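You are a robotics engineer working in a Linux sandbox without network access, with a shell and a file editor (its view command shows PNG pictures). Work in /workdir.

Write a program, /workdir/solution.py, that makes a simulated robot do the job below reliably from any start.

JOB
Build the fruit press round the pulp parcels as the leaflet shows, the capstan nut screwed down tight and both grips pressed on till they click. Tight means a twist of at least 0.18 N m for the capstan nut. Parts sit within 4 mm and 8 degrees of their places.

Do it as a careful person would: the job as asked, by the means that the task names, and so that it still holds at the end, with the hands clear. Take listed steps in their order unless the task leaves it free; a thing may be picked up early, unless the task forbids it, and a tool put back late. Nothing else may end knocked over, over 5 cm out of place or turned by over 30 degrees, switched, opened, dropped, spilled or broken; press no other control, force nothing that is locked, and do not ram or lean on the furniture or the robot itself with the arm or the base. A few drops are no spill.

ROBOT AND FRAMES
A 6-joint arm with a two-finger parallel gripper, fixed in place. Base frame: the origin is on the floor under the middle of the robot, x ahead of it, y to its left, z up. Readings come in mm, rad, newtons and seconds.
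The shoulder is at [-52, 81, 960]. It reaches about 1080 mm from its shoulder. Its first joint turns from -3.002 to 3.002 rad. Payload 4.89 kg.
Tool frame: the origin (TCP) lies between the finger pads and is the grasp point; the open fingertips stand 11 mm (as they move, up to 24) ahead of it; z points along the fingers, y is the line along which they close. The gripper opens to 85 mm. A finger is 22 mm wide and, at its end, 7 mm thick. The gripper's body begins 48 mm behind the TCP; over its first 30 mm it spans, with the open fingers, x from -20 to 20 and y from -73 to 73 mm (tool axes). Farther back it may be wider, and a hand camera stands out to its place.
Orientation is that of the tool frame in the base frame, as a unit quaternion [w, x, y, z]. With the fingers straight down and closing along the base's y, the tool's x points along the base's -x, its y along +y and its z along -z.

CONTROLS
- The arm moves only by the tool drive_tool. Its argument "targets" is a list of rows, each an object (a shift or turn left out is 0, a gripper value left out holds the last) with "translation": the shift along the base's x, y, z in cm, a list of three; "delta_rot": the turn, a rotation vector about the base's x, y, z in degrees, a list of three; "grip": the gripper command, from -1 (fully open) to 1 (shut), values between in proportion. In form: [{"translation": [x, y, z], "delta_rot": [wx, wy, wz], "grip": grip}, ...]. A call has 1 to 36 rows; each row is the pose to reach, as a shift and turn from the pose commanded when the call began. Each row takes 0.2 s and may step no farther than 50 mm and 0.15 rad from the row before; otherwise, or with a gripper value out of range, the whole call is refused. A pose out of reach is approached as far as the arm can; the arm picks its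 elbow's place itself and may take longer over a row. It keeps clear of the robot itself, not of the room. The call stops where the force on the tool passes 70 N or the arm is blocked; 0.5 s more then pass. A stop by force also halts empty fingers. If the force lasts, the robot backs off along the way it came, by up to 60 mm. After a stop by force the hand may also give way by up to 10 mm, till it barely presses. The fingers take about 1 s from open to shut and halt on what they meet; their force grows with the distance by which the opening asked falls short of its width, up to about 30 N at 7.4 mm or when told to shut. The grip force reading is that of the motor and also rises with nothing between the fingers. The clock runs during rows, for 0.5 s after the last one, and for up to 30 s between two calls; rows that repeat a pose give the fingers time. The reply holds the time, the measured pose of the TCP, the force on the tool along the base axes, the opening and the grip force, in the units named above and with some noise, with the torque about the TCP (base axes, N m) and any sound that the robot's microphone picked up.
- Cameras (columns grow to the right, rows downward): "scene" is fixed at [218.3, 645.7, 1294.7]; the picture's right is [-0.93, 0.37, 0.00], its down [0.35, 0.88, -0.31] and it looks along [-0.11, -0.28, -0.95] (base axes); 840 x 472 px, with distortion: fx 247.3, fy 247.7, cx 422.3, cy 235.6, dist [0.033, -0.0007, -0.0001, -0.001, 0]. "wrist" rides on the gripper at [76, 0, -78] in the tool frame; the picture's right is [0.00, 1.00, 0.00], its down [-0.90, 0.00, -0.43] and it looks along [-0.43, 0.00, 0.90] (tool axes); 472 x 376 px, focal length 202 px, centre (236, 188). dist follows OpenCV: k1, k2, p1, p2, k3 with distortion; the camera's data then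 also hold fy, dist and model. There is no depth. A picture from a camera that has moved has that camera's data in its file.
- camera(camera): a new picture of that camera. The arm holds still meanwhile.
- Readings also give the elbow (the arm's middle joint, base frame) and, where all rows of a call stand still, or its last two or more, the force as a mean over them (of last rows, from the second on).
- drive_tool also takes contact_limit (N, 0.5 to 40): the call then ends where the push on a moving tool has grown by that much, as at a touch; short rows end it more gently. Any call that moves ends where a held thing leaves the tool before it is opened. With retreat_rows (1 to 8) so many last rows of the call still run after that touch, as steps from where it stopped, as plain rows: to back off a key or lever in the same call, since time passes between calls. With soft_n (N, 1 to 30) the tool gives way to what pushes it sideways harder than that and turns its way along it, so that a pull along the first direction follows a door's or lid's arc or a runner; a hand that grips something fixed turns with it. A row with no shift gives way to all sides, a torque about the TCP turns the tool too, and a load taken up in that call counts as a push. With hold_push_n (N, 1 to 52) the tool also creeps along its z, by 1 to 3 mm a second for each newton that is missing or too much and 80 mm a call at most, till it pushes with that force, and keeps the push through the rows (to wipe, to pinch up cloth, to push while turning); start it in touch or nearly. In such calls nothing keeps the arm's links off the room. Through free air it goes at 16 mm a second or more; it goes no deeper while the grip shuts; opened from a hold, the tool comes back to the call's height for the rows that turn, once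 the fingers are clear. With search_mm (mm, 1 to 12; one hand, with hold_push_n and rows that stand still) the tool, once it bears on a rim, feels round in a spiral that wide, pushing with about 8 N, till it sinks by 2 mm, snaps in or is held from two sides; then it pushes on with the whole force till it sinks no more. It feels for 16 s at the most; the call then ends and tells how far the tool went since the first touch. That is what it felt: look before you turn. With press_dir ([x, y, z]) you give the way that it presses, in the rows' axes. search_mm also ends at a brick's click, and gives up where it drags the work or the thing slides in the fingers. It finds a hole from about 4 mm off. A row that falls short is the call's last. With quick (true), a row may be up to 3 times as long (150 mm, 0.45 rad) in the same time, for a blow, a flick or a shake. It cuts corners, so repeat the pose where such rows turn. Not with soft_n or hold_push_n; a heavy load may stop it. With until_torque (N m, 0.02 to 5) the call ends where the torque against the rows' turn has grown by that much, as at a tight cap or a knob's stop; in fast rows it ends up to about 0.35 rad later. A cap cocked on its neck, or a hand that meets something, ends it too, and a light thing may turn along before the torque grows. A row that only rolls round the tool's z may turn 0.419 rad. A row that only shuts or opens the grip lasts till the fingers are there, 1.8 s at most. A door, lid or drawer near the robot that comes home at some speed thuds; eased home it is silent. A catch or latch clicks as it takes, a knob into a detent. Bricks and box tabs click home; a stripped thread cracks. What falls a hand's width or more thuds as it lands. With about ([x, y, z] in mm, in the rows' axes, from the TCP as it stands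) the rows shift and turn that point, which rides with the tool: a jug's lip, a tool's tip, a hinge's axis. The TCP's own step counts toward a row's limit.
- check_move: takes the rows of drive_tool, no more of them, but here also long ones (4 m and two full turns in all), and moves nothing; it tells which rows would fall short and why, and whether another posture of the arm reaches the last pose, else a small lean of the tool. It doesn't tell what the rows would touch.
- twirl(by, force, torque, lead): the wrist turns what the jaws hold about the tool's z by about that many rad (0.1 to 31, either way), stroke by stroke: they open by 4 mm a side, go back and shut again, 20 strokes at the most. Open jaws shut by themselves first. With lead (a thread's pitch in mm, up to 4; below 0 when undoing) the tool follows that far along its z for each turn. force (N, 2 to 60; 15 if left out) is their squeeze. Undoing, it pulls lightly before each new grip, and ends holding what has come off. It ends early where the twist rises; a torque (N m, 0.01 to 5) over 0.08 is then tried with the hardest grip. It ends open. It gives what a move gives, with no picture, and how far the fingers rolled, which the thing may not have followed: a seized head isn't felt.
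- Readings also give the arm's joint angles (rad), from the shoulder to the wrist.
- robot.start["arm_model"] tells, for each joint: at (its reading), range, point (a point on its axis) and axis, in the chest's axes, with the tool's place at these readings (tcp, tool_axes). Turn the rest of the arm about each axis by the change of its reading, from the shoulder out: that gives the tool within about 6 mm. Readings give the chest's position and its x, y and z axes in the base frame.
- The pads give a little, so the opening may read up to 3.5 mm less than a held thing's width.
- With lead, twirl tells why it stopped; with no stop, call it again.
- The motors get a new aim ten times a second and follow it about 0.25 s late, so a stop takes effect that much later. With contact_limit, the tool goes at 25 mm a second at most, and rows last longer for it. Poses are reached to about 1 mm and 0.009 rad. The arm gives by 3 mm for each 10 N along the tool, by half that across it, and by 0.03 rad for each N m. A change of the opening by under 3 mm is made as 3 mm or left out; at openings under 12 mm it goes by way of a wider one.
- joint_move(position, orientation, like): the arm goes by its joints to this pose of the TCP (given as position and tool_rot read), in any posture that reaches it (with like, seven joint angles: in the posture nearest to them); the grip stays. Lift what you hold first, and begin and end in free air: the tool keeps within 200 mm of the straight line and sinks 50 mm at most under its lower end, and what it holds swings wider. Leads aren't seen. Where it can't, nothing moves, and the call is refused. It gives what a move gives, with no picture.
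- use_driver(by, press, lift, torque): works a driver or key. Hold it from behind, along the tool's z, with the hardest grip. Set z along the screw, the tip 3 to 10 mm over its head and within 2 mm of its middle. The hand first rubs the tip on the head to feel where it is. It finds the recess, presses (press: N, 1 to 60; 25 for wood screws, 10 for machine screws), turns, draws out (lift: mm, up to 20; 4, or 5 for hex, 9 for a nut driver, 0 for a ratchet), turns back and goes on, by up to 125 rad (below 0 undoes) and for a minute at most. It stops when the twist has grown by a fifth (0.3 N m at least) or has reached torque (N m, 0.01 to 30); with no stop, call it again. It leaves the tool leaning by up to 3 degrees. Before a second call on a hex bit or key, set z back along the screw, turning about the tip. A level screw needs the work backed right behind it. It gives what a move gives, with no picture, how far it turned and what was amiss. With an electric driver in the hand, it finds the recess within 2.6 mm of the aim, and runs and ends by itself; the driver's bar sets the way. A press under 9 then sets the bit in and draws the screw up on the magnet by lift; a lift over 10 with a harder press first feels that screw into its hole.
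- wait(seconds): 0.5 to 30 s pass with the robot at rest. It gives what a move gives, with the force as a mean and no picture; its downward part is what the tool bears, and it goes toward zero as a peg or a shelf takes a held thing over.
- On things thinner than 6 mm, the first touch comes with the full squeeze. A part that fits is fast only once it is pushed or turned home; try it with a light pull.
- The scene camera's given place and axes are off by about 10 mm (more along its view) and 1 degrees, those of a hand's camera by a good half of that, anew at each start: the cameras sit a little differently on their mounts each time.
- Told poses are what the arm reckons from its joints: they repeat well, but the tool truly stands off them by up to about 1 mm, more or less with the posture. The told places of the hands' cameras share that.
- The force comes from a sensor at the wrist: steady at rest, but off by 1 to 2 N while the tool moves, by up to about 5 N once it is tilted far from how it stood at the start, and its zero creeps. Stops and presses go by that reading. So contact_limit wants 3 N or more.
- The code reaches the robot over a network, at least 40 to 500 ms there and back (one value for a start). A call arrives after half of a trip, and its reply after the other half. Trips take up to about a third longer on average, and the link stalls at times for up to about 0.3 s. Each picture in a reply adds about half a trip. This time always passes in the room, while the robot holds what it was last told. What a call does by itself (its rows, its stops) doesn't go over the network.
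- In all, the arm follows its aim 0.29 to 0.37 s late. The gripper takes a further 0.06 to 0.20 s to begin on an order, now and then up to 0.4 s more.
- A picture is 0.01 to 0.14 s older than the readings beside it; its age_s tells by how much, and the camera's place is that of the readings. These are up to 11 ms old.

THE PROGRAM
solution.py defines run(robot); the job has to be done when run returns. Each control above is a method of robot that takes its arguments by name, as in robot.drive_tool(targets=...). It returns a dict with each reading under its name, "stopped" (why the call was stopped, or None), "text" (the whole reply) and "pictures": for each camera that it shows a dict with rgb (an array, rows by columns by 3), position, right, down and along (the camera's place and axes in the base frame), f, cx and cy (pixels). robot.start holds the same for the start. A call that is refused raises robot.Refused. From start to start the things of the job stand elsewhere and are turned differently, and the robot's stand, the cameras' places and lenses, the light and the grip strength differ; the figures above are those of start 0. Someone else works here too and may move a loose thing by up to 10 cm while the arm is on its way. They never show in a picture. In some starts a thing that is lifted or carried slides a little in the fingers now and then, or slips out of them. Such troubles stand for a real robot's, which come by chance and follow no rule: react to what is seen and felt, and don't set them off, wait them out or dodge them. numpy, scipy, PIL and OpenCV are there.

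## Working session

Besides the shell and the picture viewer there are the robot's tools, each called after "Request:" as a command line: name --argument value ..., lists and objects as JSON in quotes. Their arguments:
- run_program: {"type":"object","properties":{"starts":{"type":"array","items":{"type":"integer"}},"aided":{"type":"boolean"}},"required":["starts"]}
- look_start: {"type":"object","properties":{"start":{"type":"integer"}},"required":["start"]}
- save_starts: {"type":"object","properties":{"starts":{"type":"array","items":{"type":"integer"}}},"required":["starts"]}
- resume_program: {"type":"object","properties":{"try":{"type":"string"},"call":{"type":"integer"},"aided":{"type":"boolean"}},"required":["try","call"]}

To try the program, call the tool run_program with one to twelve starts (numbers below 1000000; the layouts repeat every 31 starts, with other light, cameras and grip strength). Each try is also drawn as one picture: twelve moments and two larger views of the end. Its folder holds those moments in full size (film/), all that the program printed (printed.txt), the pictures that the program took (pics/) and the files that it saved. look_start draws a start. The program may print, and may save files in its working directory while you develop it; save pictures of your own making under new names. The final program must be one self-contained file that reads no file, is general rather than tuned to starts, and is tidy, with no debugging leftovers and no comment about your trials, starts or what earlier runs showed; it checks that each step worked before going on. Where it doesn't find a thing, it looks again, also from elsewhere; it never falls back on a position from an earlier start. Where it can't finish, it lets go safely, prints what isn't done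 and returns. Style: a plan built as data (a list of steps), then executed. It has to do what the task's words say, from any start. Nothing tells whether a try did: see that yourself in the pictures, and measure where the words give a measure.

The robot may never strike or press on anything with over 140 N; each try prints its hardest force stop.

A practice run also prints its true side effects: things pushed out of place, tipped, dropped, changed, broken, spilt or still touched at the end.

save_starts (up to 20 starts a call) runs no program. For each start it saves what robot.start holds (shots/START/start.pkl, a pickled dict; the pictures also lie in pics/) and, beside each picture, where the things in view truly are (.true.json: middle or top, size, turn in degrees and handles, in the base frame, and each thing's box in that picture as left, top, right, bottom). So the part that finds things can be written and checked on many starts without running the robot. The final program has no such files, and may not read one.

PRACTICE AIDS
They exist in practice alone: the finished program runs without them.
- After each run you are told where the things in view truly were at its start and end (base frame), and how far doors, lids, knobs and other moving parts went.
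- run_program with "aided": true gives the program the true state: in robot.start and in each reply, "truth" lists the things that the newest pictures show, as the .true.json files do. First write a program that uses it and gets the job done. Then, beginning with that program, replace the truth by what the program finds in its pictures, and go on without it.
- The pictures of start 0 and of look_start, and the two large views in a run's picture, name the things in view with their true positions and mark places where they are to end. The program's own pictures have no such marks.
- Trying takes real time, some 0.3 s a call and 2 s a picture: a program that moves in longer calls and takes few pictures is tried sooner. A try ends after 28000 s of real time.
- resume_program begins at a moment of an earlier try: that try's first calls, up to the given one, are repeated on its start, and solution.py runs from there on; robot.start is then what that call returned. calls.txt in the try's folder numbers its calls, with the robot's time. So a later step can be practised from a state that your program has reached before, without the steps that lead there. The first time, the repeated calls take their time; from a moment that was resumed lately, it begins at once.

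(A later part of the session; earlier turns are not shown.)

```bash
cd /workdir; cat src/h_job.py
```

```text
# ---------------------------------------------------------------- the job

TOUCH, FIRM, PULL = 6.0, 13.0, 18.0
NUDGES = [(0, 0), (0, 0), (0, 0)] + [tuple(point) for point in arc(1.8, 0, 300, 6)]
PITCH, TIGHT = 2.0, 0.32
GRIP_PUSHES = (14, 22, 31, 41, 52)


def sits_at(thing, place):
    count = SYMMETRY.get(thing.kind, 1)
    turned = 0 if count == ROUND else wrap(count * (heading(thing.pose) - heading(place))) / count
    return norm((thing.pose - place)[:3, 3]) < 3.2 and abs(turned) < 6.5 * DEG and thing.pose[2, 2] > np.cos(5 * DEG)


class Job:
    """The steps of building the press."""

    def __init__(self, robot):
        self.arm = Arm(robot)
        self.scene = Scene(self.arm)
        self.part = None  # the part being worked on, whose pose is in doubt after a setback
        self.move = None  # the move being made
        self.failed = []  # the grasps of this step that did not get the part into its place
        self.dead_ends = 0  # how often in this step no grasp was found, so that the part had to be measured anew

    def persist(self, action, *arguments):
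        """Does a step, with further goes after setbacks."""
        self.failed, self.dead_ends, setbacks = [], 0, set()
        for _ in range(20):
            try:
                action(self, *arguments)
                self.part = self.move = None
                return
            except Setback as setback:
                setbacks.add(str(setback))
                self.recover()
        raise Trouble("; ".join(sorted(setbacks)))

    def recover(self):
        """Gets back to an empty hand in free air."""
        arm, scene = self.arm, self.scene
        for tries_left in (3, 2, 1, 0):
            try:
                arm.rest()
                if scene.held and (arm.gripping or (self.move.width < 7 and not arm.dropped)):
                    (self.put_back if tries_left else self.let_go)()
                elif scene.held:
                    scene.held.pose, scene.held = arm.tool @ scene.hold, None
                elif arm.gripping:
                    arm.set_opening(arm.opening + RELEASE_PLAY)
                self.rise(max(scene.finder.table + 105, lowest(arm.aim, arm.opening) + 20))
                break
            except Setback:
                continue
        if self.move:
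            self.failed.append(self.move.grasp)
        scene.mislay(self.part)
        self.part = self.move = None

    # Planning

    def wary(self, grasps):
        """The grasps, with a higher cost for those that have failed."""
        return [(cost + sum(near(grasp, other, 8, 20 * DEG) for other in self.failed) ** 2, grasp, width)
                for cost, grasp, width in grasps]

    def ways_to_fit(self, kind):
        """Moves towards fitting a part of this kind, from the most direct one on; some may be empty."""
        scene = self.scene
        rooms = [(thing, scene.room(thing)) for thing in scene.parts(kind)]
        standing = [(thing, room) for thing, room in rooms if thing.lean < SLIGHT_LEAN]
        places = sorted(scene.free_places(kind), key=lambda place: -distance_out(place[:3, 3]))
        # The far staple or grip goes first, as its place leaves the hand fewer ways to come.
        targets = [pose for place in places[:1 if kind in ("staple", "grip") else 2] for pose in alike(kind, place)]
        grasps = self.wary(grasps_of(kind))
        seating = [entry for entry in grasps if kind != "nut" or entry[1][2, 2] < -0.999]
        yield cheapest(best_transfer(room, thing, targets, seating) for thing, room in standing)
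        pinches = [(thing, room, self.wary(pinches_of(thing, room.table))) for thing, room in rooms]
        if kind == "staple":
            targets = [pose for place in places for pose in alike(kind, place)]
            yield cheapest(best_pinch(room, thing, some, targets) for thing, room, some in pinches)
            flat = self.wary(pinches_of(Thing(kind, FLAT_STAPLE), 0.0))
            yield cheapest(best_detour(room, thing, some, room.free_spots(kind), targets, flat) for thing, room, some in pinches)
        else:
            yield cheapest(best_detour(room, thing, grasps, room.free_spots(kind), targets, seating) for thing, room in standing)
        yield cheapest(best_pinch(room, thing, some) for thing, room, some in pinches)
        skewed = [(thing, room, self.wary(pinches_of(thing, room.table, SKEWS))) for thing, room in rooms]
        yield cheapest(best_pinch(room, thing, some) for thing, room, some in skewed)
        yield cheapest(self.best_clearing(thing, some + more) for (thing, _, some), (_, _, more) in zip(pinches, skewed))

    def best_clearing(self, wanted, pinches):
        """The easiest way to move aside a part that keeps the hand from the wanted one."""
        scene = self.scene
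        others = [other for other in scene.loose if other is not wanted and other.kind != "staple" and other.lean < SLIGHT_LEAN]
        bare = scene.room().only([thing for thing in scene.things(wanted) if thing not in others])
        move, moves = best_pinch(bare, wanted, pinches), []
        if not move.thing:
            return move
        tool, opening = move.source @ move.grasp, opened(move.width)
        arm = [np.linspace(start, end, 9) for start, end, _ in Posture(tool).links]
        shunned = np.vstack(arm + [apply(tool, hand_bulk(round(opening)).corners)])[:, :2]

        def in_the_way(thing):
            return bare.only([thing]).crowding(tool, opening, back=move.back) == np.inf

        for other in filter(in_the_way, others):
            room = scene.room(other)
            spots = (spot for spot in room.free_spots(other.kind, shunned) if not in_the_way(Thing(other.kind, spot)))
            moves.append(best_detour(room, other, self.wary(grasps_of(other.kind)), spots))
        return cheapest(moves)

    def choose_move(self, kind):
        """The most direct move that is not too hard, else the easiest one."""
        moves = []
        for move in self.ways_to_fit(kind):
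            moves.append(move._replace(cost=move.cost + 3 * len(moves)))
            if cheapest(moves).cost < 20 + 4 * len(moves):
                break
        if not cheapest(moves).thing:
            self.part, self.dead_ends = self.scene.parts(kind)[0], self.dead_ends + 1
            raise (Setback if self.dead_ends < 4 else Trouble)(f"there is no way to take hold of the {kind}")
        return cheapest(moves)

    # Handling

    def reach_for(self, thing, tool, opening, back=STRAIGHT_UP):
        """Looks at a part once more and brings the hand to this pose by it."""
        arm, scene, planned = self.arm, self.scene, thing.pose
        outside = shift(*back) @ tool
        hover = max(8, thing.top + 22 - lowest(outside, opening))
        wide = scene.room().gaps(raised(outside, hover), hand_bulk(85)).min() > 10
        scene.go(within_reach(raised(outside, hover)), 85.0 if wide else opening)
        view = arm.look()
        if not scene.recheck(view, thing):
            self.part = thing
            raise Setback(f"the {thing.kind} was not where it had been")
        scene.watch_neighbours(view, thing)
        change = thing.pose @ inverse(planned)
        change = raised(change, max(0, scene.finder.table + 2 - lowest(change @ tool, opening)))
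        tool, outside = change @ tool, shift(*back) @ change @ tool
        if not near(thing.pose, planned, 7, 0.15) or scene.room(thing).crowding(tool, opening, 1.0, back) == np.inf:
            self.move = None
            raise Setback(f"the {thing.kind} needs another grasp")
        self.part = thing
        arm.move(within_reach(raised(outside, hover - 8)), opening=opening)
        if back.any() and arm.feel(outside, TOUCH, slow_end=0):
            raise Setback(f"the hand met something on its way down to the {thing.kind}")
        if arm.feel(tool, TOUCH, slow_end=0):
            if back.any():
                arm.move(outside, step=10.0)
            raise Setback(f"the hand met something on its way in to the {thing.kind}")

    def take(self, move):
        """Picks a part up."""
        arm, scene, thing, self.move = self.arm, self.scene, move.thing, move
        self.reach_for(thing, move.source @ move.grasp, opened(move.width), move.back)
        arm.set_opening(0.0)
        if not (self.has_hold() and arm.opening < move.width + 6):
            arm.set_opening(opened(move.width))
            arm.move(shift(*move.back) @ arm.aim, step=10.0)
            raise Setback(f"the fingers missed the {thing.kind}")
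        scene.held, scene.hold, arm.clicks, arm.dropped = thing, inverse(move.grasp), 0, False
        self.move = move._replace(source=shift(*move.out[:2]) @ arm.aim @ scene.hold)
        for offset in (move.out, max(0, 25 - move.out[2]) * UP):
            if offset.any() and arm.feel(within_reach(shift(*offset) @ arm.aim), PULL, slow_end=0):
                self.move = move._replace(source=arm.aim @ scene.hold)
                raise Setback(f"the {thing.kind} did not come up with the hand")
        self.check_hold()

    def has_hold(self):
        return self.arm.opening > 0.4 * self.move.width - 2

    def check_hold(self):
        """Measures how the part sits in the hand; gives the picture."""
        view = self.arm.look()
        if not (self.has_hold() and self.scene.refit_held(view)):
            raise Setback(f"the {self.scene.held.kind} has slipped")
        self.move = self.move._replace(width=min(self.move.width, self.arm.opening + 3.5))
        return view

    def rise(self, level):
        """Goes straight up till the fingertips are at this level."""
        lack = level - lowest(self.arm.aim, self.arm.opening)
        if lack > 0:
            self.arm.move(within_reach(raised(self.arm.aim, lack), CARRYING_LEAN), step=10.0)

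    def let_go(self):
        """Opens the fingers a little and draws clear of the part."""
        arm, scene = self.arm, self.scene
        thing, scene.held = scene.held, None
        thing.pose = arm.tool @ scene.hold
        opening = opened(max(arm.opening, self.move.width), RELEASE_PLAY)
        arm.set_opening(opening)
        back = withdrawal(thing.kind, thing.pose, inverse(scene.hold), opening)
        if back.any():
            arm.feel(shift(*back) @ arm.aim, TOUCH, slow_end=0)
        self.rise(thing.top + 25)
        return thing

    def put_down(self, spot):
        """Sets the part in the hand on the table, at this spot if the hand can get there."""
        arm, scene = self.arm, self.scene
        thing, room, grasp = scene.held, scene.room(), inverse(scene.hold)
        tool, opening = spot @ grasp, opened(self.move.width, RELEASE_PLAY)
        if awkwardness(tool) + room.crowding(tool, opening, 0.5, withdrawal(thing.kind, spot, grasp, opening)) == np.inf:
            spot = best_release(room, thing, grasp, self.move.width)[1]
            if spot is None:
                raise Setback(f"there is no room to put the {thing.kind} down")
        scene.go(within_reach(raised(spot, 25) @ grasp))
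        seen = scene.refit_held(arm.look())
        if seen:
            arm.move(raised(spot, 14) @ inverse(scene.hold))
        arm.feel(raised(spot, -3) @ inverse(scene.hold), TOUCH, slow_end=10)
        if arm.dropped or not self.has_hold():
            raise Setback(f"the {thing.kind} has slipped")
        self.let_go().pose = spot
        if not seen or thing.lean > 0.02 or thing.bottom > room.table + 1:
            scene.mislay(thing)

    def put_back(self):
        """Takes the part in the hand back to where it came from."""
        taken_at = self.move.source @ self.move.grasp
        self.scene.go(within_reach(raised(taken_at, 25 + self.scene.held.shape.radius)), high=True)
        self.arm.feel(raised(taken_at, -1), TOUCH, slow_end=12)
        self.let_go()

    # Fitting

    def lower_into(self, place):
        """Brings the part in the hand down into its place on the press; gives that place in its carrier's frame."""
        arm, scene = self.arm, self.scene
        kind, opening = scene.held.kind, opened(self.move.width, RELEASE_PLAY)
        carrier, _, stations, entered = SEATS[kind]
        local = inverse(scene.frame(carrier)) @ place

        def tool_at(outward, upward, nudge=(0, 0)):
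            spot = scene.frame(carrier) @ local
            out = (spot - scene.axis)[:2, 3] / max(1.0, gap(spot, scene.axis))
            return within_reach(shift(*outward * out + nudge, upward) @ spot @ inverse(scene.hold), CARRYING_LEAN)

        def height():
            return (arm.tool @ scene.hold - scene.frame(carrier) @ local)[2, 3]

        scene.go(tool_at(stations[0][0], stations[0][1] + 8))
        for attempt, nudge in enumerate(NUDGES):
            if not scene.refit_press(self.check_hold()):
                scene.press_astray = True
                raise Setback("the press was not where it had been")
            room = scene.room()
            if room.crowding(tool_at(0, 0), opening, -0.7) == np.inf:
                _, place = room.easiest(kind, alike(kind, scene.frame(carrier) @ local), inverse(scene.hold), opening)
                if place is None:
                    raise Setback(f"the {kind} has turned too far in the fingers")
                local = inverse(scene.frame(carrier)) @ place
                scene.go(tool_at(stations[0][0], stations[0][1] + 8))
                continue
            arm.move(tool_at(*stations[0], nudge))
            if not any(arm.feel(tool_at(*station, nudge), TOUCH, slow_end=0) for station in stations[1:-1]):
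                arm.feel(tool_at(stations[-1][0], -3, nudge), TOUCH, slow_start=12 if len(stations) == 2 else 6, slow_end=8)
            if not arm.dropped and height() > entered and attempt in (1, 4):
                arm.press_down(FIRM, search_mm=3)
            if not arm.dropped and height() > (entered if kind == "nut" else 2.5):
                arm.feel(raised(arm.aim, -4 - height()), FIRM, slow_start=6, slow_end=8)
            if arm.dropped or not self.has_hold():
                raise Setback(f"the {kind} has slipped")
            if height() < entered:
                return local
            arm.move(raised(arm.aim, stations[0][1] + 3 - height()), step=10.0)
        raise Setback(f"the {kind} does not go into its place")

    def bring(self, kind):
        """Fetches a part and lowers it into its place, which it gives in its carrier's frame; the part is still held."""
        for _ in range(6):
            self.part = self.move = None
            move = self.choose_move(kind)
            self.take(move)
            if self.scene.over_press(move.target[:3, 3]):
                return self.lower_into(move.target)
            self.put_down(move.target)
            self.failed.append(move.grasp)
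        raise Setback(f"the {kind} could not be brought to the press")

    def leave(self, local):
        """Leaves the part in the hand at its place on the press."""
        thing = self.let_go()
        thing.pose = self.scene.frame(SEATS[thing.kind].carrier) @ local
        self.scene.add_to_press(thing, local)
        return thing

    def sits_right(self, thing):
        """Looks from up to three sides whether the part sits at its place."""
        scene = self.scene
        for aside in np.array([0, 65, -65]) * DEG:
            view = scene.overlook(thing.middle, aside, 230)
            scene.refit_press(view)
            place = scene.frame(SEATS[thing.kind].carrier) @ thing.place
            agreement = scene.refit_on_press(view, thing, [place] + [place @ change for change in LOOKALIKES.get(thing.kind, ())])
            if agreement < 0.55:
                agreement = scene.refit_on_press(view, thing, [raised(place, up) for up in (0, 5, 10, 16)], (4, 4, 3, 0.1))
            if agreement > 0.45 and sits_at(thing, place):
                thing.pose = raised(thing.pose, (place - thing.pose)[2, 3])
                return True
        return False

    def reach_hub(self, nut):
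        """Brings the open fingers round the nut's hub, across its arms."""
        def tool():
            return raised(min((pose @ grasps_of("nut")[0][1] for pose in alike("nut", nut.pose)), key=awkwardness), 1)
        self.scene.go(raised(tool(), 65), opened(HOLDS["nut"][0]))
        self.scene.refit_press(self.arm.look())
        self.arm.move(raised(tool(), 30))
        if self.arm.feel(tool(), TOUCH, slow_end=0):
            raise Setback("the hand met something on its way down to the nut")

    def look_at_nut(self, nut):
        self.rise(nut.top + 25)
        view = self.scene.overlook(nut.middle, near=200)
        self.scene.refit_nut(view, nut)
        self.scene.refit_press(view)
        return self.scene.refit_nut(view, nut)

    # The steps

    def look_round(self):
        self.scene.take_stock(self.scene.measure_pan(self.scene.spot_pan()))

    def fit(self, kind):
        """Puts a part in its place on the press, unless one is found sitting there already."""
        scene = self.scene
        for thing, place in itertools.product(scene.parts(kind), scene.free_places(kind)):
            if sits_at(thing, place):
                place = max(alike(kind, place), key=lambda same: same[:3, 0] @ thing.pose[:3, 0])
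                thing.pose = shift(*thing.pose[:2, 3], place[2, 3]) @ turn(z=heading(thing.pose))
                scene.add_to_press(thing, inverse(scene.frame(SEATS[kind].carrier)) @ place)
                return
        if not self.sits_right(self.leave(self.bring(kind))):
            raise Setback(f"the {kind} does not stay in its place")

    def screw_down_nut(self):
        """Sets the nut on the spindle, if it is not there yet, and twirls it till it is tight on the plate."""
        arm, scene = self.arm, self.scene
        for nut in scene.on_press("nut"):
            if not self.look_at_nut(nut):
                self.part = nut
                raise Setback("the nut is not on the spindle")
            self.reach_hub(nut)
        if not scene.on_press("nut"):
            self.bring("nut")
            scene.held.pose = arm.tool @ scene.hold
            scene.add_to_press(scene.held, np.eye(4))
            scene.held = self.part = None
        nut, seat = scene.on_press("nut")[0], (scene.axis @ SEATS["nut"].places[0])[2, 3]
        over_nut = (arm.tool - nut.pose)[2, 3]
        for _ in range(6):
            level = arm.tool[2, 3]
            tight = arm.twirl(by=19, lead=PITCH, torque=TIGHT)
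            nut.pose = raised(nut.pose, arm.tool[2, 3] - level)
            seen = scene.refit_nut(arm.look(), nut)
            if not seen or (tight and nut.pose[2, 3] - seat < 3):
                break
            if tight:
                arm.twirl(by=-5, lead=-PITCH)
            else:
                arm.move(raised(arm.aim, min(0, nut.pose[2, 3] + over_nut + 1 - arm.aim[2, 3])))
        if not (self.look_at_nut(nut) and tight and nut.pose[2, 3] - seat < 3):
            raise Setback("the nut does not come down tight on the plate")

    def press_on_grip(self):
        """Sets a grip on a pin and presses on its top till it clicks."""
        arm, scene = self.arm, self.scene
        grip = self.leave(self.bring("grip"))
        top = np.array([*grip.pose[:2, 3], grip.top])
        tool = hand_pose(top - lowest(FINGERS_DOWN, 0.0) * UP, bearing(top))
        scene.go(raised(tool, 22), 85.0)
        view = arm.look()
        scene.refit_press(view)
        scene.refit_on_press(view, grip)
        tool[:2, 3] = grip.pose[:2, 3]
        arm.set_opening(0.0)
        arm.move(raised(tool, 12))
        touching = arm.feel(raised(tool, -6), TOUCH, slow_end=12)
        for force in GRIP_PUSHES:
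            if touching and not arm.clicks:
                arm.press_down(force)
        self.rise(grip.top + 25)
        if not arm.clicks:
            raise Setback("the grip did not click")

    def check_nut(self):
        """Twists the nut once more, in case the work on the grips has loosened it."""
        arm, scene = self.arm, self.scene
        nut = scene.on_press("nut")[0]
        self.reach_hub(nut)
        arm.set_opening(0.0)
        before = arm.tool
        tight = not arm.follow([arm.aim @ turn(z=0.015 * (row + 1)) for row in range(36)], until_torque=TIGHT)
        for thing in [nut] + scene.on_press("grip"):
            thing.pose = about(nut.pose[:3, 3], turn(z=heading(arm.tool @ inverse(before)))) @ thing.pose
        arm.set_opening(opened(HOLDS["nut"][0], RELEASE_PLAY))
        self.rise(nut.top + 110)
        if not tight:
            raise Setback("the nut has come loose")


PLAN = [
    ("find the pan and the parts", Job.look_round),
    ("drain disc over the spindle", Job.fit, "disc"),
    ("first pulp parcel", Job.fit, "parcel"),
    ("second pulp parcel", Job.fit, "parcel"),
    ("first basket half", Job.fit, "half"),
    ("second basket half", Job.fit, "half"),
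    ("first locking staple", Job.fit, "staple"),
    ("second locking staple", Job.fit, "staple"),
    ("first pressing board", Job.fit, "board"),
    ("second pressing board", Job.fit, "board"),
    ("first pressing block", Job.fit, "block"),
    ("second pressing block", Job.fit, "block"),
    ("pressure plate", Job.fit, "plate"),
    ("capstan nut screwed down tight", Job.screw_down_nut),
    ("first grip pressed on", Job.press_on_grip),
    ("second grip pressed on", Job.press_on_grip),
    ("check that the nut is still tight", Job.check_nut),
]


def run(robot):
    job = Job(robot)
    for number, (_, action, *arguments) in enumerate(PLAN):
        try:
            job.persist(action, *arguments)
        except (Trouble, robot.Refused) as trouble:
            job.recover()
            print("Stopped:", trouble)
            print("Not done:", "; ".join(step[0] for step in PLAN[number:]))
            return
    print("The press is built.")
```

```bash
cd /workdir; cat src/g_scene.py src/e_arm.py
```

```text
# ---------------------------------------------------------------- what the robot knows of the table

LOOSE_KINDS = ["disc", "rack", "plate", "nut"] + 2 * ["parcel", "half", "board", "block", "grip"]
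TABLE_GUESS = 740.0
# The middle of the pads in the tool frame, and the same with z along the camera's line of sight.
PADS = shift(z=14.0)
SIGHT = PADS @ turn(y=-40 * DEG)


class Scene:
    """The press, the loose parts and the obstacles, kept up to date from the wrist camera."""

    def __init__(self, arm):
        self.arm, self.finder = arm, Finder(TABLE_GUESS, np.zeros(2))
        self.press, self.loose, self.obstacles, self.lost = [], [], [], []
        self.held, self.hold = None, None
        self.area = self.footprint = None
        self.press_astray, self.searches = False, 0

    @property
    def axis(self):
        """The pan's pose, which is the frame of the whole press."""
        return self.press[0].pose

    def things(self, without=None):
        return [thing for thing in self.press + self.loose + self.obstacles if thing not in (without, self.held)]

    def room(self, without=None):
        return Room(self.finder.table, self.area, self.footprint, self.things(without))

    def bulk(self, opening):
        if self.held is None:
            return hand_bulk(round(opening))
        return Bulk(hand_solids(opening) + [apply(self.hold, self.held.shape.corners)])

    def go(self, goal, opening=None, high=False):
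        """Travels clear of everything to the goal."""
        bulk = self.bulk(max(self.arm.opening, opening or 0))
        way = self.room().route(self.arm.aim, goal, bulk, self.held is not None and not high)
        if opening is not None and opening > self.arm.opening + 3:
            self.arm.move(way.pop(0))
        self.arm.move(*way, opening=opening, step=45.0 if self.held is None else 32.0)

    def overlook(self, point, aside=0.0, near=250.0, steep=68):
        """Takes a picture of the point from above."""
        room, bulk = self.room(), self.bulk(85.0)
        for distance, elevation, yaw in itertools.product((near, near + 70, near + 150), (steep, 55, 45), (0, 30, -30, 70, -70)):
            pose = self.arm.aimed_at(point, bearing(point) + aside + yaw * DEG, elevation * DEG, distance)
            if Posture(pose).possible and room.gaps(pose, bulk).min() > 15 and room.arm_is_clear(pose):
                self.go(pose, None if self.held else 85.0)
                return self.arm.look()
        return self.overlook(point + (SHOULDER - point) * (0.06, 0.06, 0), aside, near, steep)

    # The press

    def over_press(self, point):
        return norm(point[:2] - self.axis[:2, 3]) < 100 and point[2] > self.axis[2, 3] + FLOOR - 5

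    def on_press(self, kind):
        return [thing for thing in self.press if thing.kind == kind]

    def add_to_press(self, thing, place):
        thing.place = place
        self.loose.remove(thing)
        self.press.append(thing)

    def frame(self, carrier):
        """The frame for the places on the parts of this kind, which follows them where they sit a little off."""
        return mean_pose([thing.pose @ inverse(thing.place) for thing in self.on_press(carrier)])

    def free_places(self, kind):
        carrier, places, _, _ = SEATS[kind]
        places = [self.frame(carrier) @ place for place in places if self.on_press(carrier)]
        return [place for place in places if all(gap(thing.pose, place) > 15 for thing in self.on_press(kind))]

    def spot_pan(self):
        """Looks round until the pan shows; gives its rough pose."""
        ahead = bearing(self.arm.tool[:3, 3])
        for aside in np.array([0, -35, 35, -70, 70]) * DEG:
            self.arm.move(hand_pose(polar(ahead + aside, 520, 1150), ahead + aside, 10 * DEG), opening=85.0)
            view = self.arm.look()
            self.finder = Finder(TABLE_GUESS, table_tint(view))
            for spot in self.finder.likely_spots([view], "pan", polar(ahead + aside, 700, 0), 600, 2):
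                if abs(wrap(bearing(spot) - ahead - aside)) < 40 * DEG:
                    self.arm.move(within_reach(self.arm.aimed_at(spot, bearing(spot), 72 * DEG, 370)))
                    view = self.arm.look()
                    self.finder = Finder(TABLE_GUESS, table_tint(view))
                    for pan in self.finder.find([view], "pan", spot, 150, 1):
                        return pan.pose
        raise Trouble("the pan was not found")

    def measure_pan(self, rough):
        """Looks at the pan from all round, which also tells how the camera sits; gives the pictures."""
        centre, views = rough[:3, 3] + 86 * UP, []
        for yaw, elevation, distance in ((0, 45, 290), (-80, 62, 260), (-160, 75, 260), (0, 88, 260), (140, 72, 260), (70, 58, 260)):
            self.arm.move(within_reach(self.arm.aimed_at(centre, bearing(centre) + yaw * DEG, elevation * DEG, distance)))
            views.append(self.arm.look())

        def calibrate(kind, pose, error, reaches):
            def scene(x):
                return [(view, view.told @ error @ twist(x[:6]), SHAPES[kind], nudged(pose, *x[6:]), ()) for view in views]
            x, agreement, _ = fit_edges(scene, (6, 6, 6, 0.01, 0.01, 0.01, 10, 10, 4, 0.05), reaches)
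            return nudged(pose, *x[6:]), error @ twist(x[:6]), agreement

        pose, error, _ = calibrate("bowl", rough, np.eye(4), (18, 15, 12, 10, 8, 6, 4, 3, 2))
        self.finder = Finder(pose[2, 3], np.median([table_tint(view) for view in views], 0))
        spout = apply(pose, [prism(arc(radius, -90, 267, 120), 57) for radius in (106, 112, 118)])
        redness = self.finder.at_points(views, "pan", spout).mean(0)
        pose = pose @ turn(z=3 * DEG * sum(np.roll(redness, k) for k in range(-2, 3)).argmax())
        pose, self.arm.mount_error, agreement = calibrate("pan", pose, error, (6, 4, 3, 2, 1.5, 1.5))
        if agreement < 0.5:
            raise Setback("the pan could not be measured")
        self.finder.table, self.press = pose[2, 3], [Thing("pan", pose)]
        return views

    def refit_press(self, view, spread=(1.5, 1.5, 0.4, 0.015), reaches=(4, 2.5, 1.5)):
        """Corrects the poses of the press and of each part on it from a picture; tells whether it may still be there."""
        load = [(self.held.shape, view.tool @ self.hold)] if self.held else []

        def poses(x):
            change, own = nudged(self.axis, *x[:4]) @ inverse(self.axis), np.r_[0, 0, 0, x[4:]].reshape(-1, 3)
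            return [nudged(change @ thing.pose, dx, dy, 0, yaw) for thing, (dx, dy, yaw) in zip(self.press, own)]

        def scene(x):
            placed = [(thing.shape, pose) for thing, pose in zip(self.press, poses(x))]
            return [(view, view.camera, *entry, [other for other in placed if other is not entry] + load) for entry in placed]

        x, agreement, count = fit_edges(scene, spread + (0.5, 0.5, 0.015) * (len(self.press) - 1), reaches)
        if agreement > 0.3:
            for thing, pose in zip(self.press, poses(x)):
                thing.pose = pose
        return agreement > 0.22 or count < 100

    def follow_press(self):
        """Finds the press again after it has been moved."""
        for aside in np.array([0, 60, -60]) * DEG:
            view = self.overlook(self.axis[:3, 3] + FLOOR * UP, aside, 370)
            if self.refit_press(view):
                self.press_astray = False
                return
            for pan in self.finder.find([view], "pan", self.axis[:3, 3], 150, 1):
                turned = wrap(4 * (heading(pan.pose) - heading(self.axis))) / 4
                change = nudged(self.axis, *(pan.pose - self.axis)[:2, 3], 0, turned) @ inverse(self.axis)
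                for thing in self.press:
                    thing.pose = change @ thing.pose
                self.refit_press(view, (6, 6, 0.4, 0.1), (10, 7, 4, 2.5, 1.5))
        raise Setback("the press was not found again")

    def refit_on_press(self, view, thing, starts=None, spread=(2.0, 2.0, 1.5, 0.04)):
        """Measures a part on the press; tells how well it fits the picture."""
        others = screens(self.things(thing))
        pose, agreement, _ = max((refine([view], thing.kind, start, spread, (6, 4, 2.5, 1.5), others)
                                  for start in starts or [thing.pose]), key=lambda fit: fit[1])
        if agreement > 0.35:
            thing.pose = pose
        return agreement

    def refit_nut(self, view, nut):
        """Finds how the nut is turned and how high it stands on the spindle."""
        starts = [self.axis @ shift(z=nut.pose[2, 3] - self.axis[2, 3]) @ turn(z=yaw * DEG) for yaw in range(0, 180, 9)]
        return self.refit_on_press(view, nut, starts, (0.7, 0.7, 3.0, 0.15)) > 0.35

    # The loose parts

    def survey_views(self, rings):
        ahead, views = bearing(self.axis[:3, 3]), []
        for radius, tilt, angles in rings:
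            for angle in ahead + np.array(angles) * DEG:
                pose = within_reach(hand_pose(polar(angle, radius, self.finder.table + 295), angle, tilt * DEG))
                self.go(pose, 85.0)
                views.append(self.arm.look())
        return views

    def take_stock(self, pan_views):
        """Finds the leaflet and all loose parts."""
        self.area = faces_of(arc(1200))
        views = self.survey_views(((640, -8, (38, 19, 0, -19, -38)), (860, -2, (-38, -19, 0, 19, 38))))
        self.finder.find_top(views, self.axis[:3, 3])
        leaflet = self.finder.find_leaflet(views + pan_views, self.axis)
        self.obstacles = [leaflet] if leaflet else []
        found = self.pick_out(views, LOOSE_KINDS)
        if sum(thing.score > 0.8 for thing in found) < len(LOOSE_KINDS):
            views += self.survey_views(((750, 0, (48, 28, 9, -9, -28, -45)), (540, -14, (-35, 0, 35))))
            found = self.pick_out(views, LOOSE_KINDS)
        self.loose = [thing for thing in found if thing.kind != "rack"]
        for rack in [thing for thing in found if thing.kind == "rack"]:
            self.obstacles.append(Thing("holder", rack.pose))
            self.loose += [Thing("staple", rack.pose @ seat) for seat in RACK_SEATS]
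        outlines = [apply(thing.pose, thing.shape.corners) for thing in found] + [apply(self.axis, ring(85, 0))]
        self.footprint = faces_of(np.vstack(outlines)[:, :2])
        self.area = faces_of(np.array([thing.middle for thing in found + self.press] + [SHOULDER])[:, :2])

    def pick_out(self, views, wanted, centre=None, span=700, without=None):
        centre = self.axis[:3, 3] if centre is None else centre
        candidates = [thing for kind in sorted(set(wanted)) for thing in self.finder.find(views, kind, centre, span)]
        return choose(candidates, wanted, self.things(without))

    def recheck(self, view, thing):
        """Fits a loose part to a new picture; tells whether it may still be there."""
        others = screens(other for other in self.things(thing) if gap(other.pose, thing.pose) < 260)
        standing = thing.lean < 0.02
        spread = (5, 5, 0.5, 0.1) if standing else (2, 2, 0.5, 0.06, 0.03, 0.03)
        starts = [thing.pose] + [thing.pose @ change for change in LOOKALIKES.get(thing.kind, ()) if standing]
        fits = [refine([view], thing.kind, start, spread, (8, 5, 3, 2, 1.5), others) for start in starts]
        pose, agreement, count = max(fits, key=lambda fit: fit[1] + 0.02 * (fit is fits[0]))
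        seen = agreement > (0.35 if self.finder.contrast(view, thing.kind, pose) > 0.5 else 0.45)
        if seen:
            thing.pose = pose
        return seen or (agreement > 0.3 and not standing) or count < 20

    def watch_neighbours(self, view, thing):
        """Follows up the parts round this one that are plainly no longer where they were."""
        for other in self.loose:
            if other is not thing and other.kind != "staple" and gap(other.pose, thing.pose) < 230:
                if self.finder.best_views([view], other.kind, other.middle) and self.finder.contrast(view, other.kind, other.pose) < 0.2:
                    for seen in self.pick_out([view], [other.kind], other.middle, 130, other):
                        other.pose = seen.pose if seen.score > 0.85 else other.pose

    def mislay(self, thing):
        """Notes that the part has to be found anew."""
        for things in (self.press, self.loose):
            if thing in things:
                things.remove(thing)
                self.lost.append(thing)

    def parts(self, kind):
        """The loose parts of a kind that may be taken next; any that are missing are looked for first."""
        if self.press_astray:
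            self.follow_press()
        while self.lost:
            self.seek(self.lost[0].kind, [self.lost[0].pose])
            self.lost.pop(0)
        if not any(thing.kind == kind for thing in self.loose):
            self.seek(kind)
        things = [thing for thing in self.loose if thing.kind == kind]
        return [thing for thing in things if self.over_press(thing.middle)] or things

    def likely_places(self, kind, point):
        """The seats near the point, on the press or in the holder, that such a part may have dropped into."""
        seats = [thing.pose @ seat for thing in self.obstacles if (thing.kind, kind) == ("holder", "staple") for seat in RACK_SEATS]
        seats = [seat for seat in seats if all(gap(thing.pose, seat) > 15 for thing in self.loose)]
        return [place for place in seats + self.free_places(kind) if norm(place[:2, 3] - point[:2]) < 150]

    def views_round(self, point, near, angles):
        """Pictures of a point from these angles aside and above; one beside the press is looked at from outside."""
        x, y, _ = self.axis[:3, 3] - point
        ahead, fan = (np.arctan2(y, x) - bearing(point), 0.6) if 65 < np.hypot(x, y) < 170 else (0, 1)
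        return [self.overlook(point, ahead + fan * aside * DEG, near, steep) for aside, steep in angles]

    def look_for(self, kind, point, guesses=()):
        """The likeliest such part round the point, from three pictures and, if they leave a doubt, three closer ones."""
        off_axis, turned = norm(point[:2] - self.axis[:2, 3]), (0, 25, -25)[self.searches % 3]
        point, self.searches = np.array([*point[:2], self.finder.table + (100 if off_axis < 100 else 20)]), self.searches + 1
        views = self.views_round(point, 290, ((turned, 68), (turned + 75, 55), (turned - 75, 55)))
        if off_axis < 200:
            self.refit_press(views[0])
        thing = self.finder.find_fallen(views, kind, point, 240, self.things(), [*guesses, *self.likely_places(kind, point)])
        if thing.score > 0.3 and (thing.score < 0.9 or norm(thing.middle[:2] - point[:2]) > 110):
            views = self.views_round(thing.middle, 230, ((0, 80), (110, 58), (-110, 58)))
            closer = self.finder.find_fallen(views, kind, thing.middle, 70, self.things(), [thing.pose])
            thing = closer if closer.score > thing.score - 0.1 else thing
        return thing, views[0]

    def hiding_places(self, kind):
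        """Places all over the table that show the part's colour, then the places that the pan hides."""
        views = self.survey_views(((640, -8, (38, 13, -13, -38)), (860, -2, (-38, -13, 13, 38))))
        for view in views:
            self.finder.blank_out(view, kind, self.things())
        if kind == "disc":
            yield from (pose[:3, 3] for pose in self.finder.upturned_discs(views, self.axis[:3, 3], 700)[:2])
        spots = self.finder.likely_spots(views, kind, self.axis[:3, 3], 700, 12, (6, 20, 45))
        yield from spots[depth_outside([self.footprint], spots[:, :2]) < 150][:4]
        yield from apply(self.axis, prism(np.vstack([(0, 0), arc(120, 0, 270, 4)]), 0))

    def seek(self, kind, guesses=()):
        """Looks for a part round these poses, then all over the table, whichever way it lies."""
        finds = []
        for point in itertools.chain((apply(pose, SHAPES[kind].middle) for pose in guesses), self.hiding_places(kind)):
            finds.append(self.look_for(kind, point, () if finds else guesses))
            thing, view = max(finds, key=lambda find: find[0].score)
            if thing.score > max(0.6, 0.84 - 0.04 * len(finds)):
                self.loose.append(thing)
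                self.watch_neighbours(view, thing)
                return
        raise Trouble(f"a {kind} was not found")

    # The part in the hand

    def refit_held(self, view):
        """Measures how the part sits in the fingers; tells whether it is there."""
        swivel = 0.08 if self.held.shape.radius < 35 else 0.03

        def fit(hold, reaches, depth=3.0, pitch=0.1):
            def moved(x):
                return SIGHT @ twist(x) @ inverse(SIGHT) @ hold
            x, agreement, _ = fit_edges(lambda x: [(view, view.camera, self.held.shape, view.tool @ moved(x), ())],
                                        (3, 0.6, depth, swivel, pitch, swivel), reaches)
            return agreement, moved(x), x

        def in_pads(hold):
            """How much deeper the part would reach into a pad than the pad gives."""
            across = between_pads(apply(hold, self.held.shape.skin), view.opening, 7)
            return (np.abs(across) - view.opening / 2 - 2).max(initial=0)

        agreement, hold, x = fit(self.hold, (7, 5, 3, 2, 1.5))
        if agreement < 0.55:
            down = -view.tool[2, :3]
            changes = [shift(*drop * down) @ turn(y=pitch * DEG) for drop in (0, 7) for pitch in (0, 9, -9, 20, -20, 33, -33)]
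            changes += [turn(*yaw * DEG * down) for yaw in SWIVELS]
            changes += [turn(*slant * DEG * unit(np.cross(LEFT, down))) for slant in SLANTS]
            changes += [turn(y=pitch * DEG) for pitch in (47, -47, 62, -62, 78, -78)]
            fits = [fit(PADS @ change @ inverse(PADS) @ self.hold, (14, 10, 7, 5, 3, 2, 1.5)) for change in changes]
            agreement, hold, _ = max([(agreement, hold, x)] + fits, key=lambda entry: entry[0] - 0.1 * in_pads(entry[1]))
        elif (np.abs(x[[0, 2, 4]]) < (1.5, 2.5, 0.05)).all():
            # It has not slid, so the grasp tells its distance and pitch better than the picture does.
            _, hold, _ = fit(self.hold, (4, 3, 2, 1.5), 0.35, 0.008)
        if agreement > 0.4:
            self.hold = hold
        return agreement > 0.4


# ---------------------------------------------------------------- the arm

SHOULDER = np.array([60.0, 0.0, 960.0])
UPPER_ARM, FOREARM, WRIST_SIDE, WRIST_LINK, TOOL_LENGTH = 425.0, 392.0, 134.0, 100.0, 242.0
ROLL_LIMIT, FARTHEST, CARRYING_LEAN = 2.92, 1150.0, 9 * DEG
FINGERS_DOWN = turn(y=np.pi)


class Trouble(Exception):
    """A step can't be done."""


class Setback(Trouble):
    """Something went wrong that another go may mend."""


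def wrist_axes(position, pointing):
    """The wrist's centre, the axis of the lifting joints and the wrist's middle link, for a TCP and finger direction."""
    centre = position - TOOL_LENGTH * pointing
    x, y, _ = centre - SHOULDER
    swivel = np.arctan2(y, x) - np.arcsin(min(1.0, WRIST_SIDE / np.hypot(x, y)))
    side = np.array([-np.sin(swivel), np.cos(swivel), 0.0])
    link = np.cross(pointing, side)
    return centre, side, link / norm(link)


class Posture:
    """How the arm stands, elbow up, with the tool at a pose."""

    def __init__(self, tool):
        centre, side, link = wrist_axes(tool[:3, 3], tool[:3, 2])
        wrist = centre - WRIST_LINK * link - WRIST_SIDE * side
        span = norm(wrist - SHOULDER)
        self.roll = np.arctan2(np.cross(-link, tool[:3, 0]) @ tool[:3, 2], -link @ tool[:3, 0])
        self.slack = UPPER_ARM + FOREARM - span
        self.possible = self.slack > 2.5 and span > 235 and abs(self.roll) < ROLL_LIMIT and abs(tool[:3, 2] @ side) < 0.86
        out = (wrist - SHOULDER) / span
        ahead = (span ** 2 + UPPER_ARM ** 2 - FOREARM ** 2) / (2 * span)
        elbow = SHOULDER + ahead * out + np.sqrt(max(0.0, UPPER_ARM ** 2 - ahead ** 2)) * np.cross(out, side)
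        corner = wrist + WRIST_SIDE * side
        self.links = [(elbow + 3 * side, wrist + 3 * side, 65), (wrist, corner, 44), (corner - 30 * link, centre, 43),
                      (elbow, elbow + 150 * side, 70)]


def bearing(point):
    return np.arctan2(point[1] - SHOULDER[1], point[0] - SHOULDER[0])


def distance_out(point):
    return norm(np.asarray(point)[:2] - SHOULDER[:2])


def polar(angle, radius, z):
    return np.array([SHOULDER[0] + radius * np.cos(angle), radius * np.sin(angle), z])


def hand_pose(point, yaw, tilt=0.0):
    """The tool at a point, its camera on the side away from yaw, its fingers tilted towards yaw."""
    return shift(*point) @ turn(z=yaw) @ turn(y=-tilt) @ FINGERS_DOWN


def raised(pose, by):
    return shift(z=by) @ pose


def within_reach(pose, lean=0.0):
    """The pose, its fingers leant outwards by up to this angle and then drawn in, as far as the arm's reach asks."""
    for _ in range(16):
        lack = 2.7 - Posture(pose).slack
        if lack < 0.1:
            break
        out, angle = unit((pose[:3, 3] - SHOULDER) * (1, 1, 0)), min(lean, lack / TOOL_LENGTH)
        pose = (about(pose[:3, 3], turn(*angle * np.cross(out, UP))) if angle else shift(*-lack * out)) @ pose
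        lean -= angle
    return pose


def path(start, end, step=45.0):
    """Poses from start to end that swing round the robot and keep the last joint within its range."""
    ends = [np.array([bearing(pose[:3, 3]), distance_out(pose[:3, 3]), pose[2, 3], *pose[:3, 2], Posture(pose).roll])
            for pose in (start, end)]

    def at(share):
        blend = ends[0] + share * (ends[1] - ends[0])
        pose = shift(*polar(*blend[:3]))
        pointing = blend[3:6] / norm(blend[3:6])
        link = wrist_axes(pose[:3, 3], pointing)[2]
        pose[:3, :3] = np.c_[-link, np.cross(link, pointing), pointing]
        return within_reach(pose @ turn(z=blend[6]))

    probes = [at(share) for share in np.linspace(0, 1, 9)]
    rows = 8 * max(max(norm(a[:3, 3] - b[:3, 3]) / step, norm(rotvec(inverse(a) @ b)) / 0.125)
                   for a, b in zip(probes, probes[1:]))
    count = max(1, int(np.ceil(rows)))
    return [at((i + 1) / count) for i in range(count)]


class Arm:
    """The robot's controls in terms of poses, with the latest readings."""

    def __init__(self, robot):
        self.robot = robot
        self.mount_error, self.clicks, self.dropped = np.eye(4), 0, False
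        self.read(robot.start)
        self.aim, self.doubt, self.asked_opening = self.tool, 1.0, self.opening
        self.mounts = [inverse(self.tool) @ View(robot.start["pictures"]["wrist"], self.tool, self.opening).told]

    def read(self, reply):
        w, x, y, z = reply["tool_rot"]
        self.tool = shift(*reply["position"])
        self.tool[:3, :3] = Rotation.from_quat([x, y, z, w]).as_matrix()
        text = reply.get("text", "")
        self.opening = reply["opening"]
        self.stopped = reply.get("stopped") or ("the arm leant on something" if "leant on" in text else None)
        self.clicks += bool(re.search(r"heard:.*(snap|click)", text))
        self.dropped |= "left the tool" in (self.stopped or "")

    @property
    def gripping(self):
        return self.opening > self.asked_opening + 2.5

    @property
    def mount(self):
        """The camera's told pose in the tool frame, averaged to get rid of the readings' rounding."""
        return mean_pose(self.mounts)

    def look(self):
        view = View(self.robot.camera(camera="wrist")["pictures"]["wrist"], self.tool, self.opening)
        if len(self.mounts) < 20:
            self.mounts.append(inverse(self.tool) @ view.told)
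        self.tool = view.tool = view.told @ inverse(self.mount)
        view.camera = view.told @ self.mount_error
        return view

    def follow(self, poses, opening=None, **options):
        """Drives through the poses; tells whether it got to the last one."""
        for first in range(0, len(poses), 36):
            batch = poses[first:first + 36]
            rows = [{"translation": ((pose[:3, 3] - self.aim[:3, 3]) / 10).tolist(),
                     "delta_rot": (rotvec(pose @ inverse(self.aim)) / DEG).tolist()} for pose in batch]
            if opening is not None:
                rows[0]["grip"], self.asked_opening = float(np.clip(1 - opening / 42.5, -1, 1)), opening
            try:
                self.read(self.robot.drive_tool(targets=rows, **options))
            except self.robot.Refused as refusal:
                raise Setback(f"a move was refused: {refusal}") from refusal
            if self.stopped:
                self.forget_aim(batch[0] if norm(rotvec(inverse(batch[0]) @ batch[-1])) < 0.02 else self.tool)
                return False
            self.aim = batch[-1]
        return True

    def forget_aim(self, turned_like=None):
        """After a stop, takes the measured place for the commanded one."""
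        self.aim, self.doubt = (self.tool if turned_like is None else turned_like).copy(), 4.0
        self.aim[:3, 3] = self.tool[:3, 3]

    def move(self, *targets, opening=None, step=45.0):
        """Goes through free air to each target in turn."""
        poses = [self.aim]
        for target in targets:
            poses += path(poses[-1], target, step)
        if not self.follow(poses[1:], opening):
            raise Setback("the arm was stopped: " + self.stopped)
        gain = max(0.15, self.doubt / (self.doubt + 1))
        offset = inverse(self.aim) @ self.tool
        self.aim, self.doubt = self.aim @ twist(gain * np.r_[offset[:3, 3], rotvec(offset)]), gain

    def feel(self, target, limit, slow_start=0.0, slow_end=6.0):
        """Goes straight to the target, slowest at both ends; tells whether something pushed back on the way."""
        start, length = self.aim, norm(target[:3, 3] - self.aim[:3, 3])
        change, done, poses = rotvec(target @ inverse(start)), 0.0, []
        while done < length or not poses:
            done += 1.5 if done < slow_start or done > length - slow_end - 5 else 5.0
            share = min(1.0, done / max(length, 1e-6))
            poses.append(turn(*share * change) @ start)
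            poses[-1][:3, 3] = start[:3, 3] + share * (target[:3, 3] - start[:3, 3])
        return not self.follow(poses, contact_limit=limit)

    def press_down(self, force, **options):
        """Bears down with this force for a second, or for as long as a search takes."""
        before = self.aim
        self.follow([before] * 5, hold_push_n=force, press_dir=[0, 0, -1], **options)
        self.forget_aim(before)

    def twirl(self, **options):
        """Turns what is between the fingers; tells whether it got tight."""
        self.read(self.robot.twirl(**options))
        self.asked_opening = self.opening
        self.forget_aim()
        return "torque" in (self.stopped or "")

    def set_opening(self, opening):
        self.follow([self.aim], opening)

    def rest(self):
        self.read(self.robot.wait(seconds=0.5))

    def aimed_at(self, point, yaw, elevation, distance):
        """The tool pose from which the camera looks at the point, towards yaw and down by the elevation."""
        camera = shift(*point) @ turn(z=yaw) @ turn(y=elevation + np.pi / 2) @ turn(z=np.pi / 2) @ shift(z=-distance)
        return camera @ inverse(self.mount)
```

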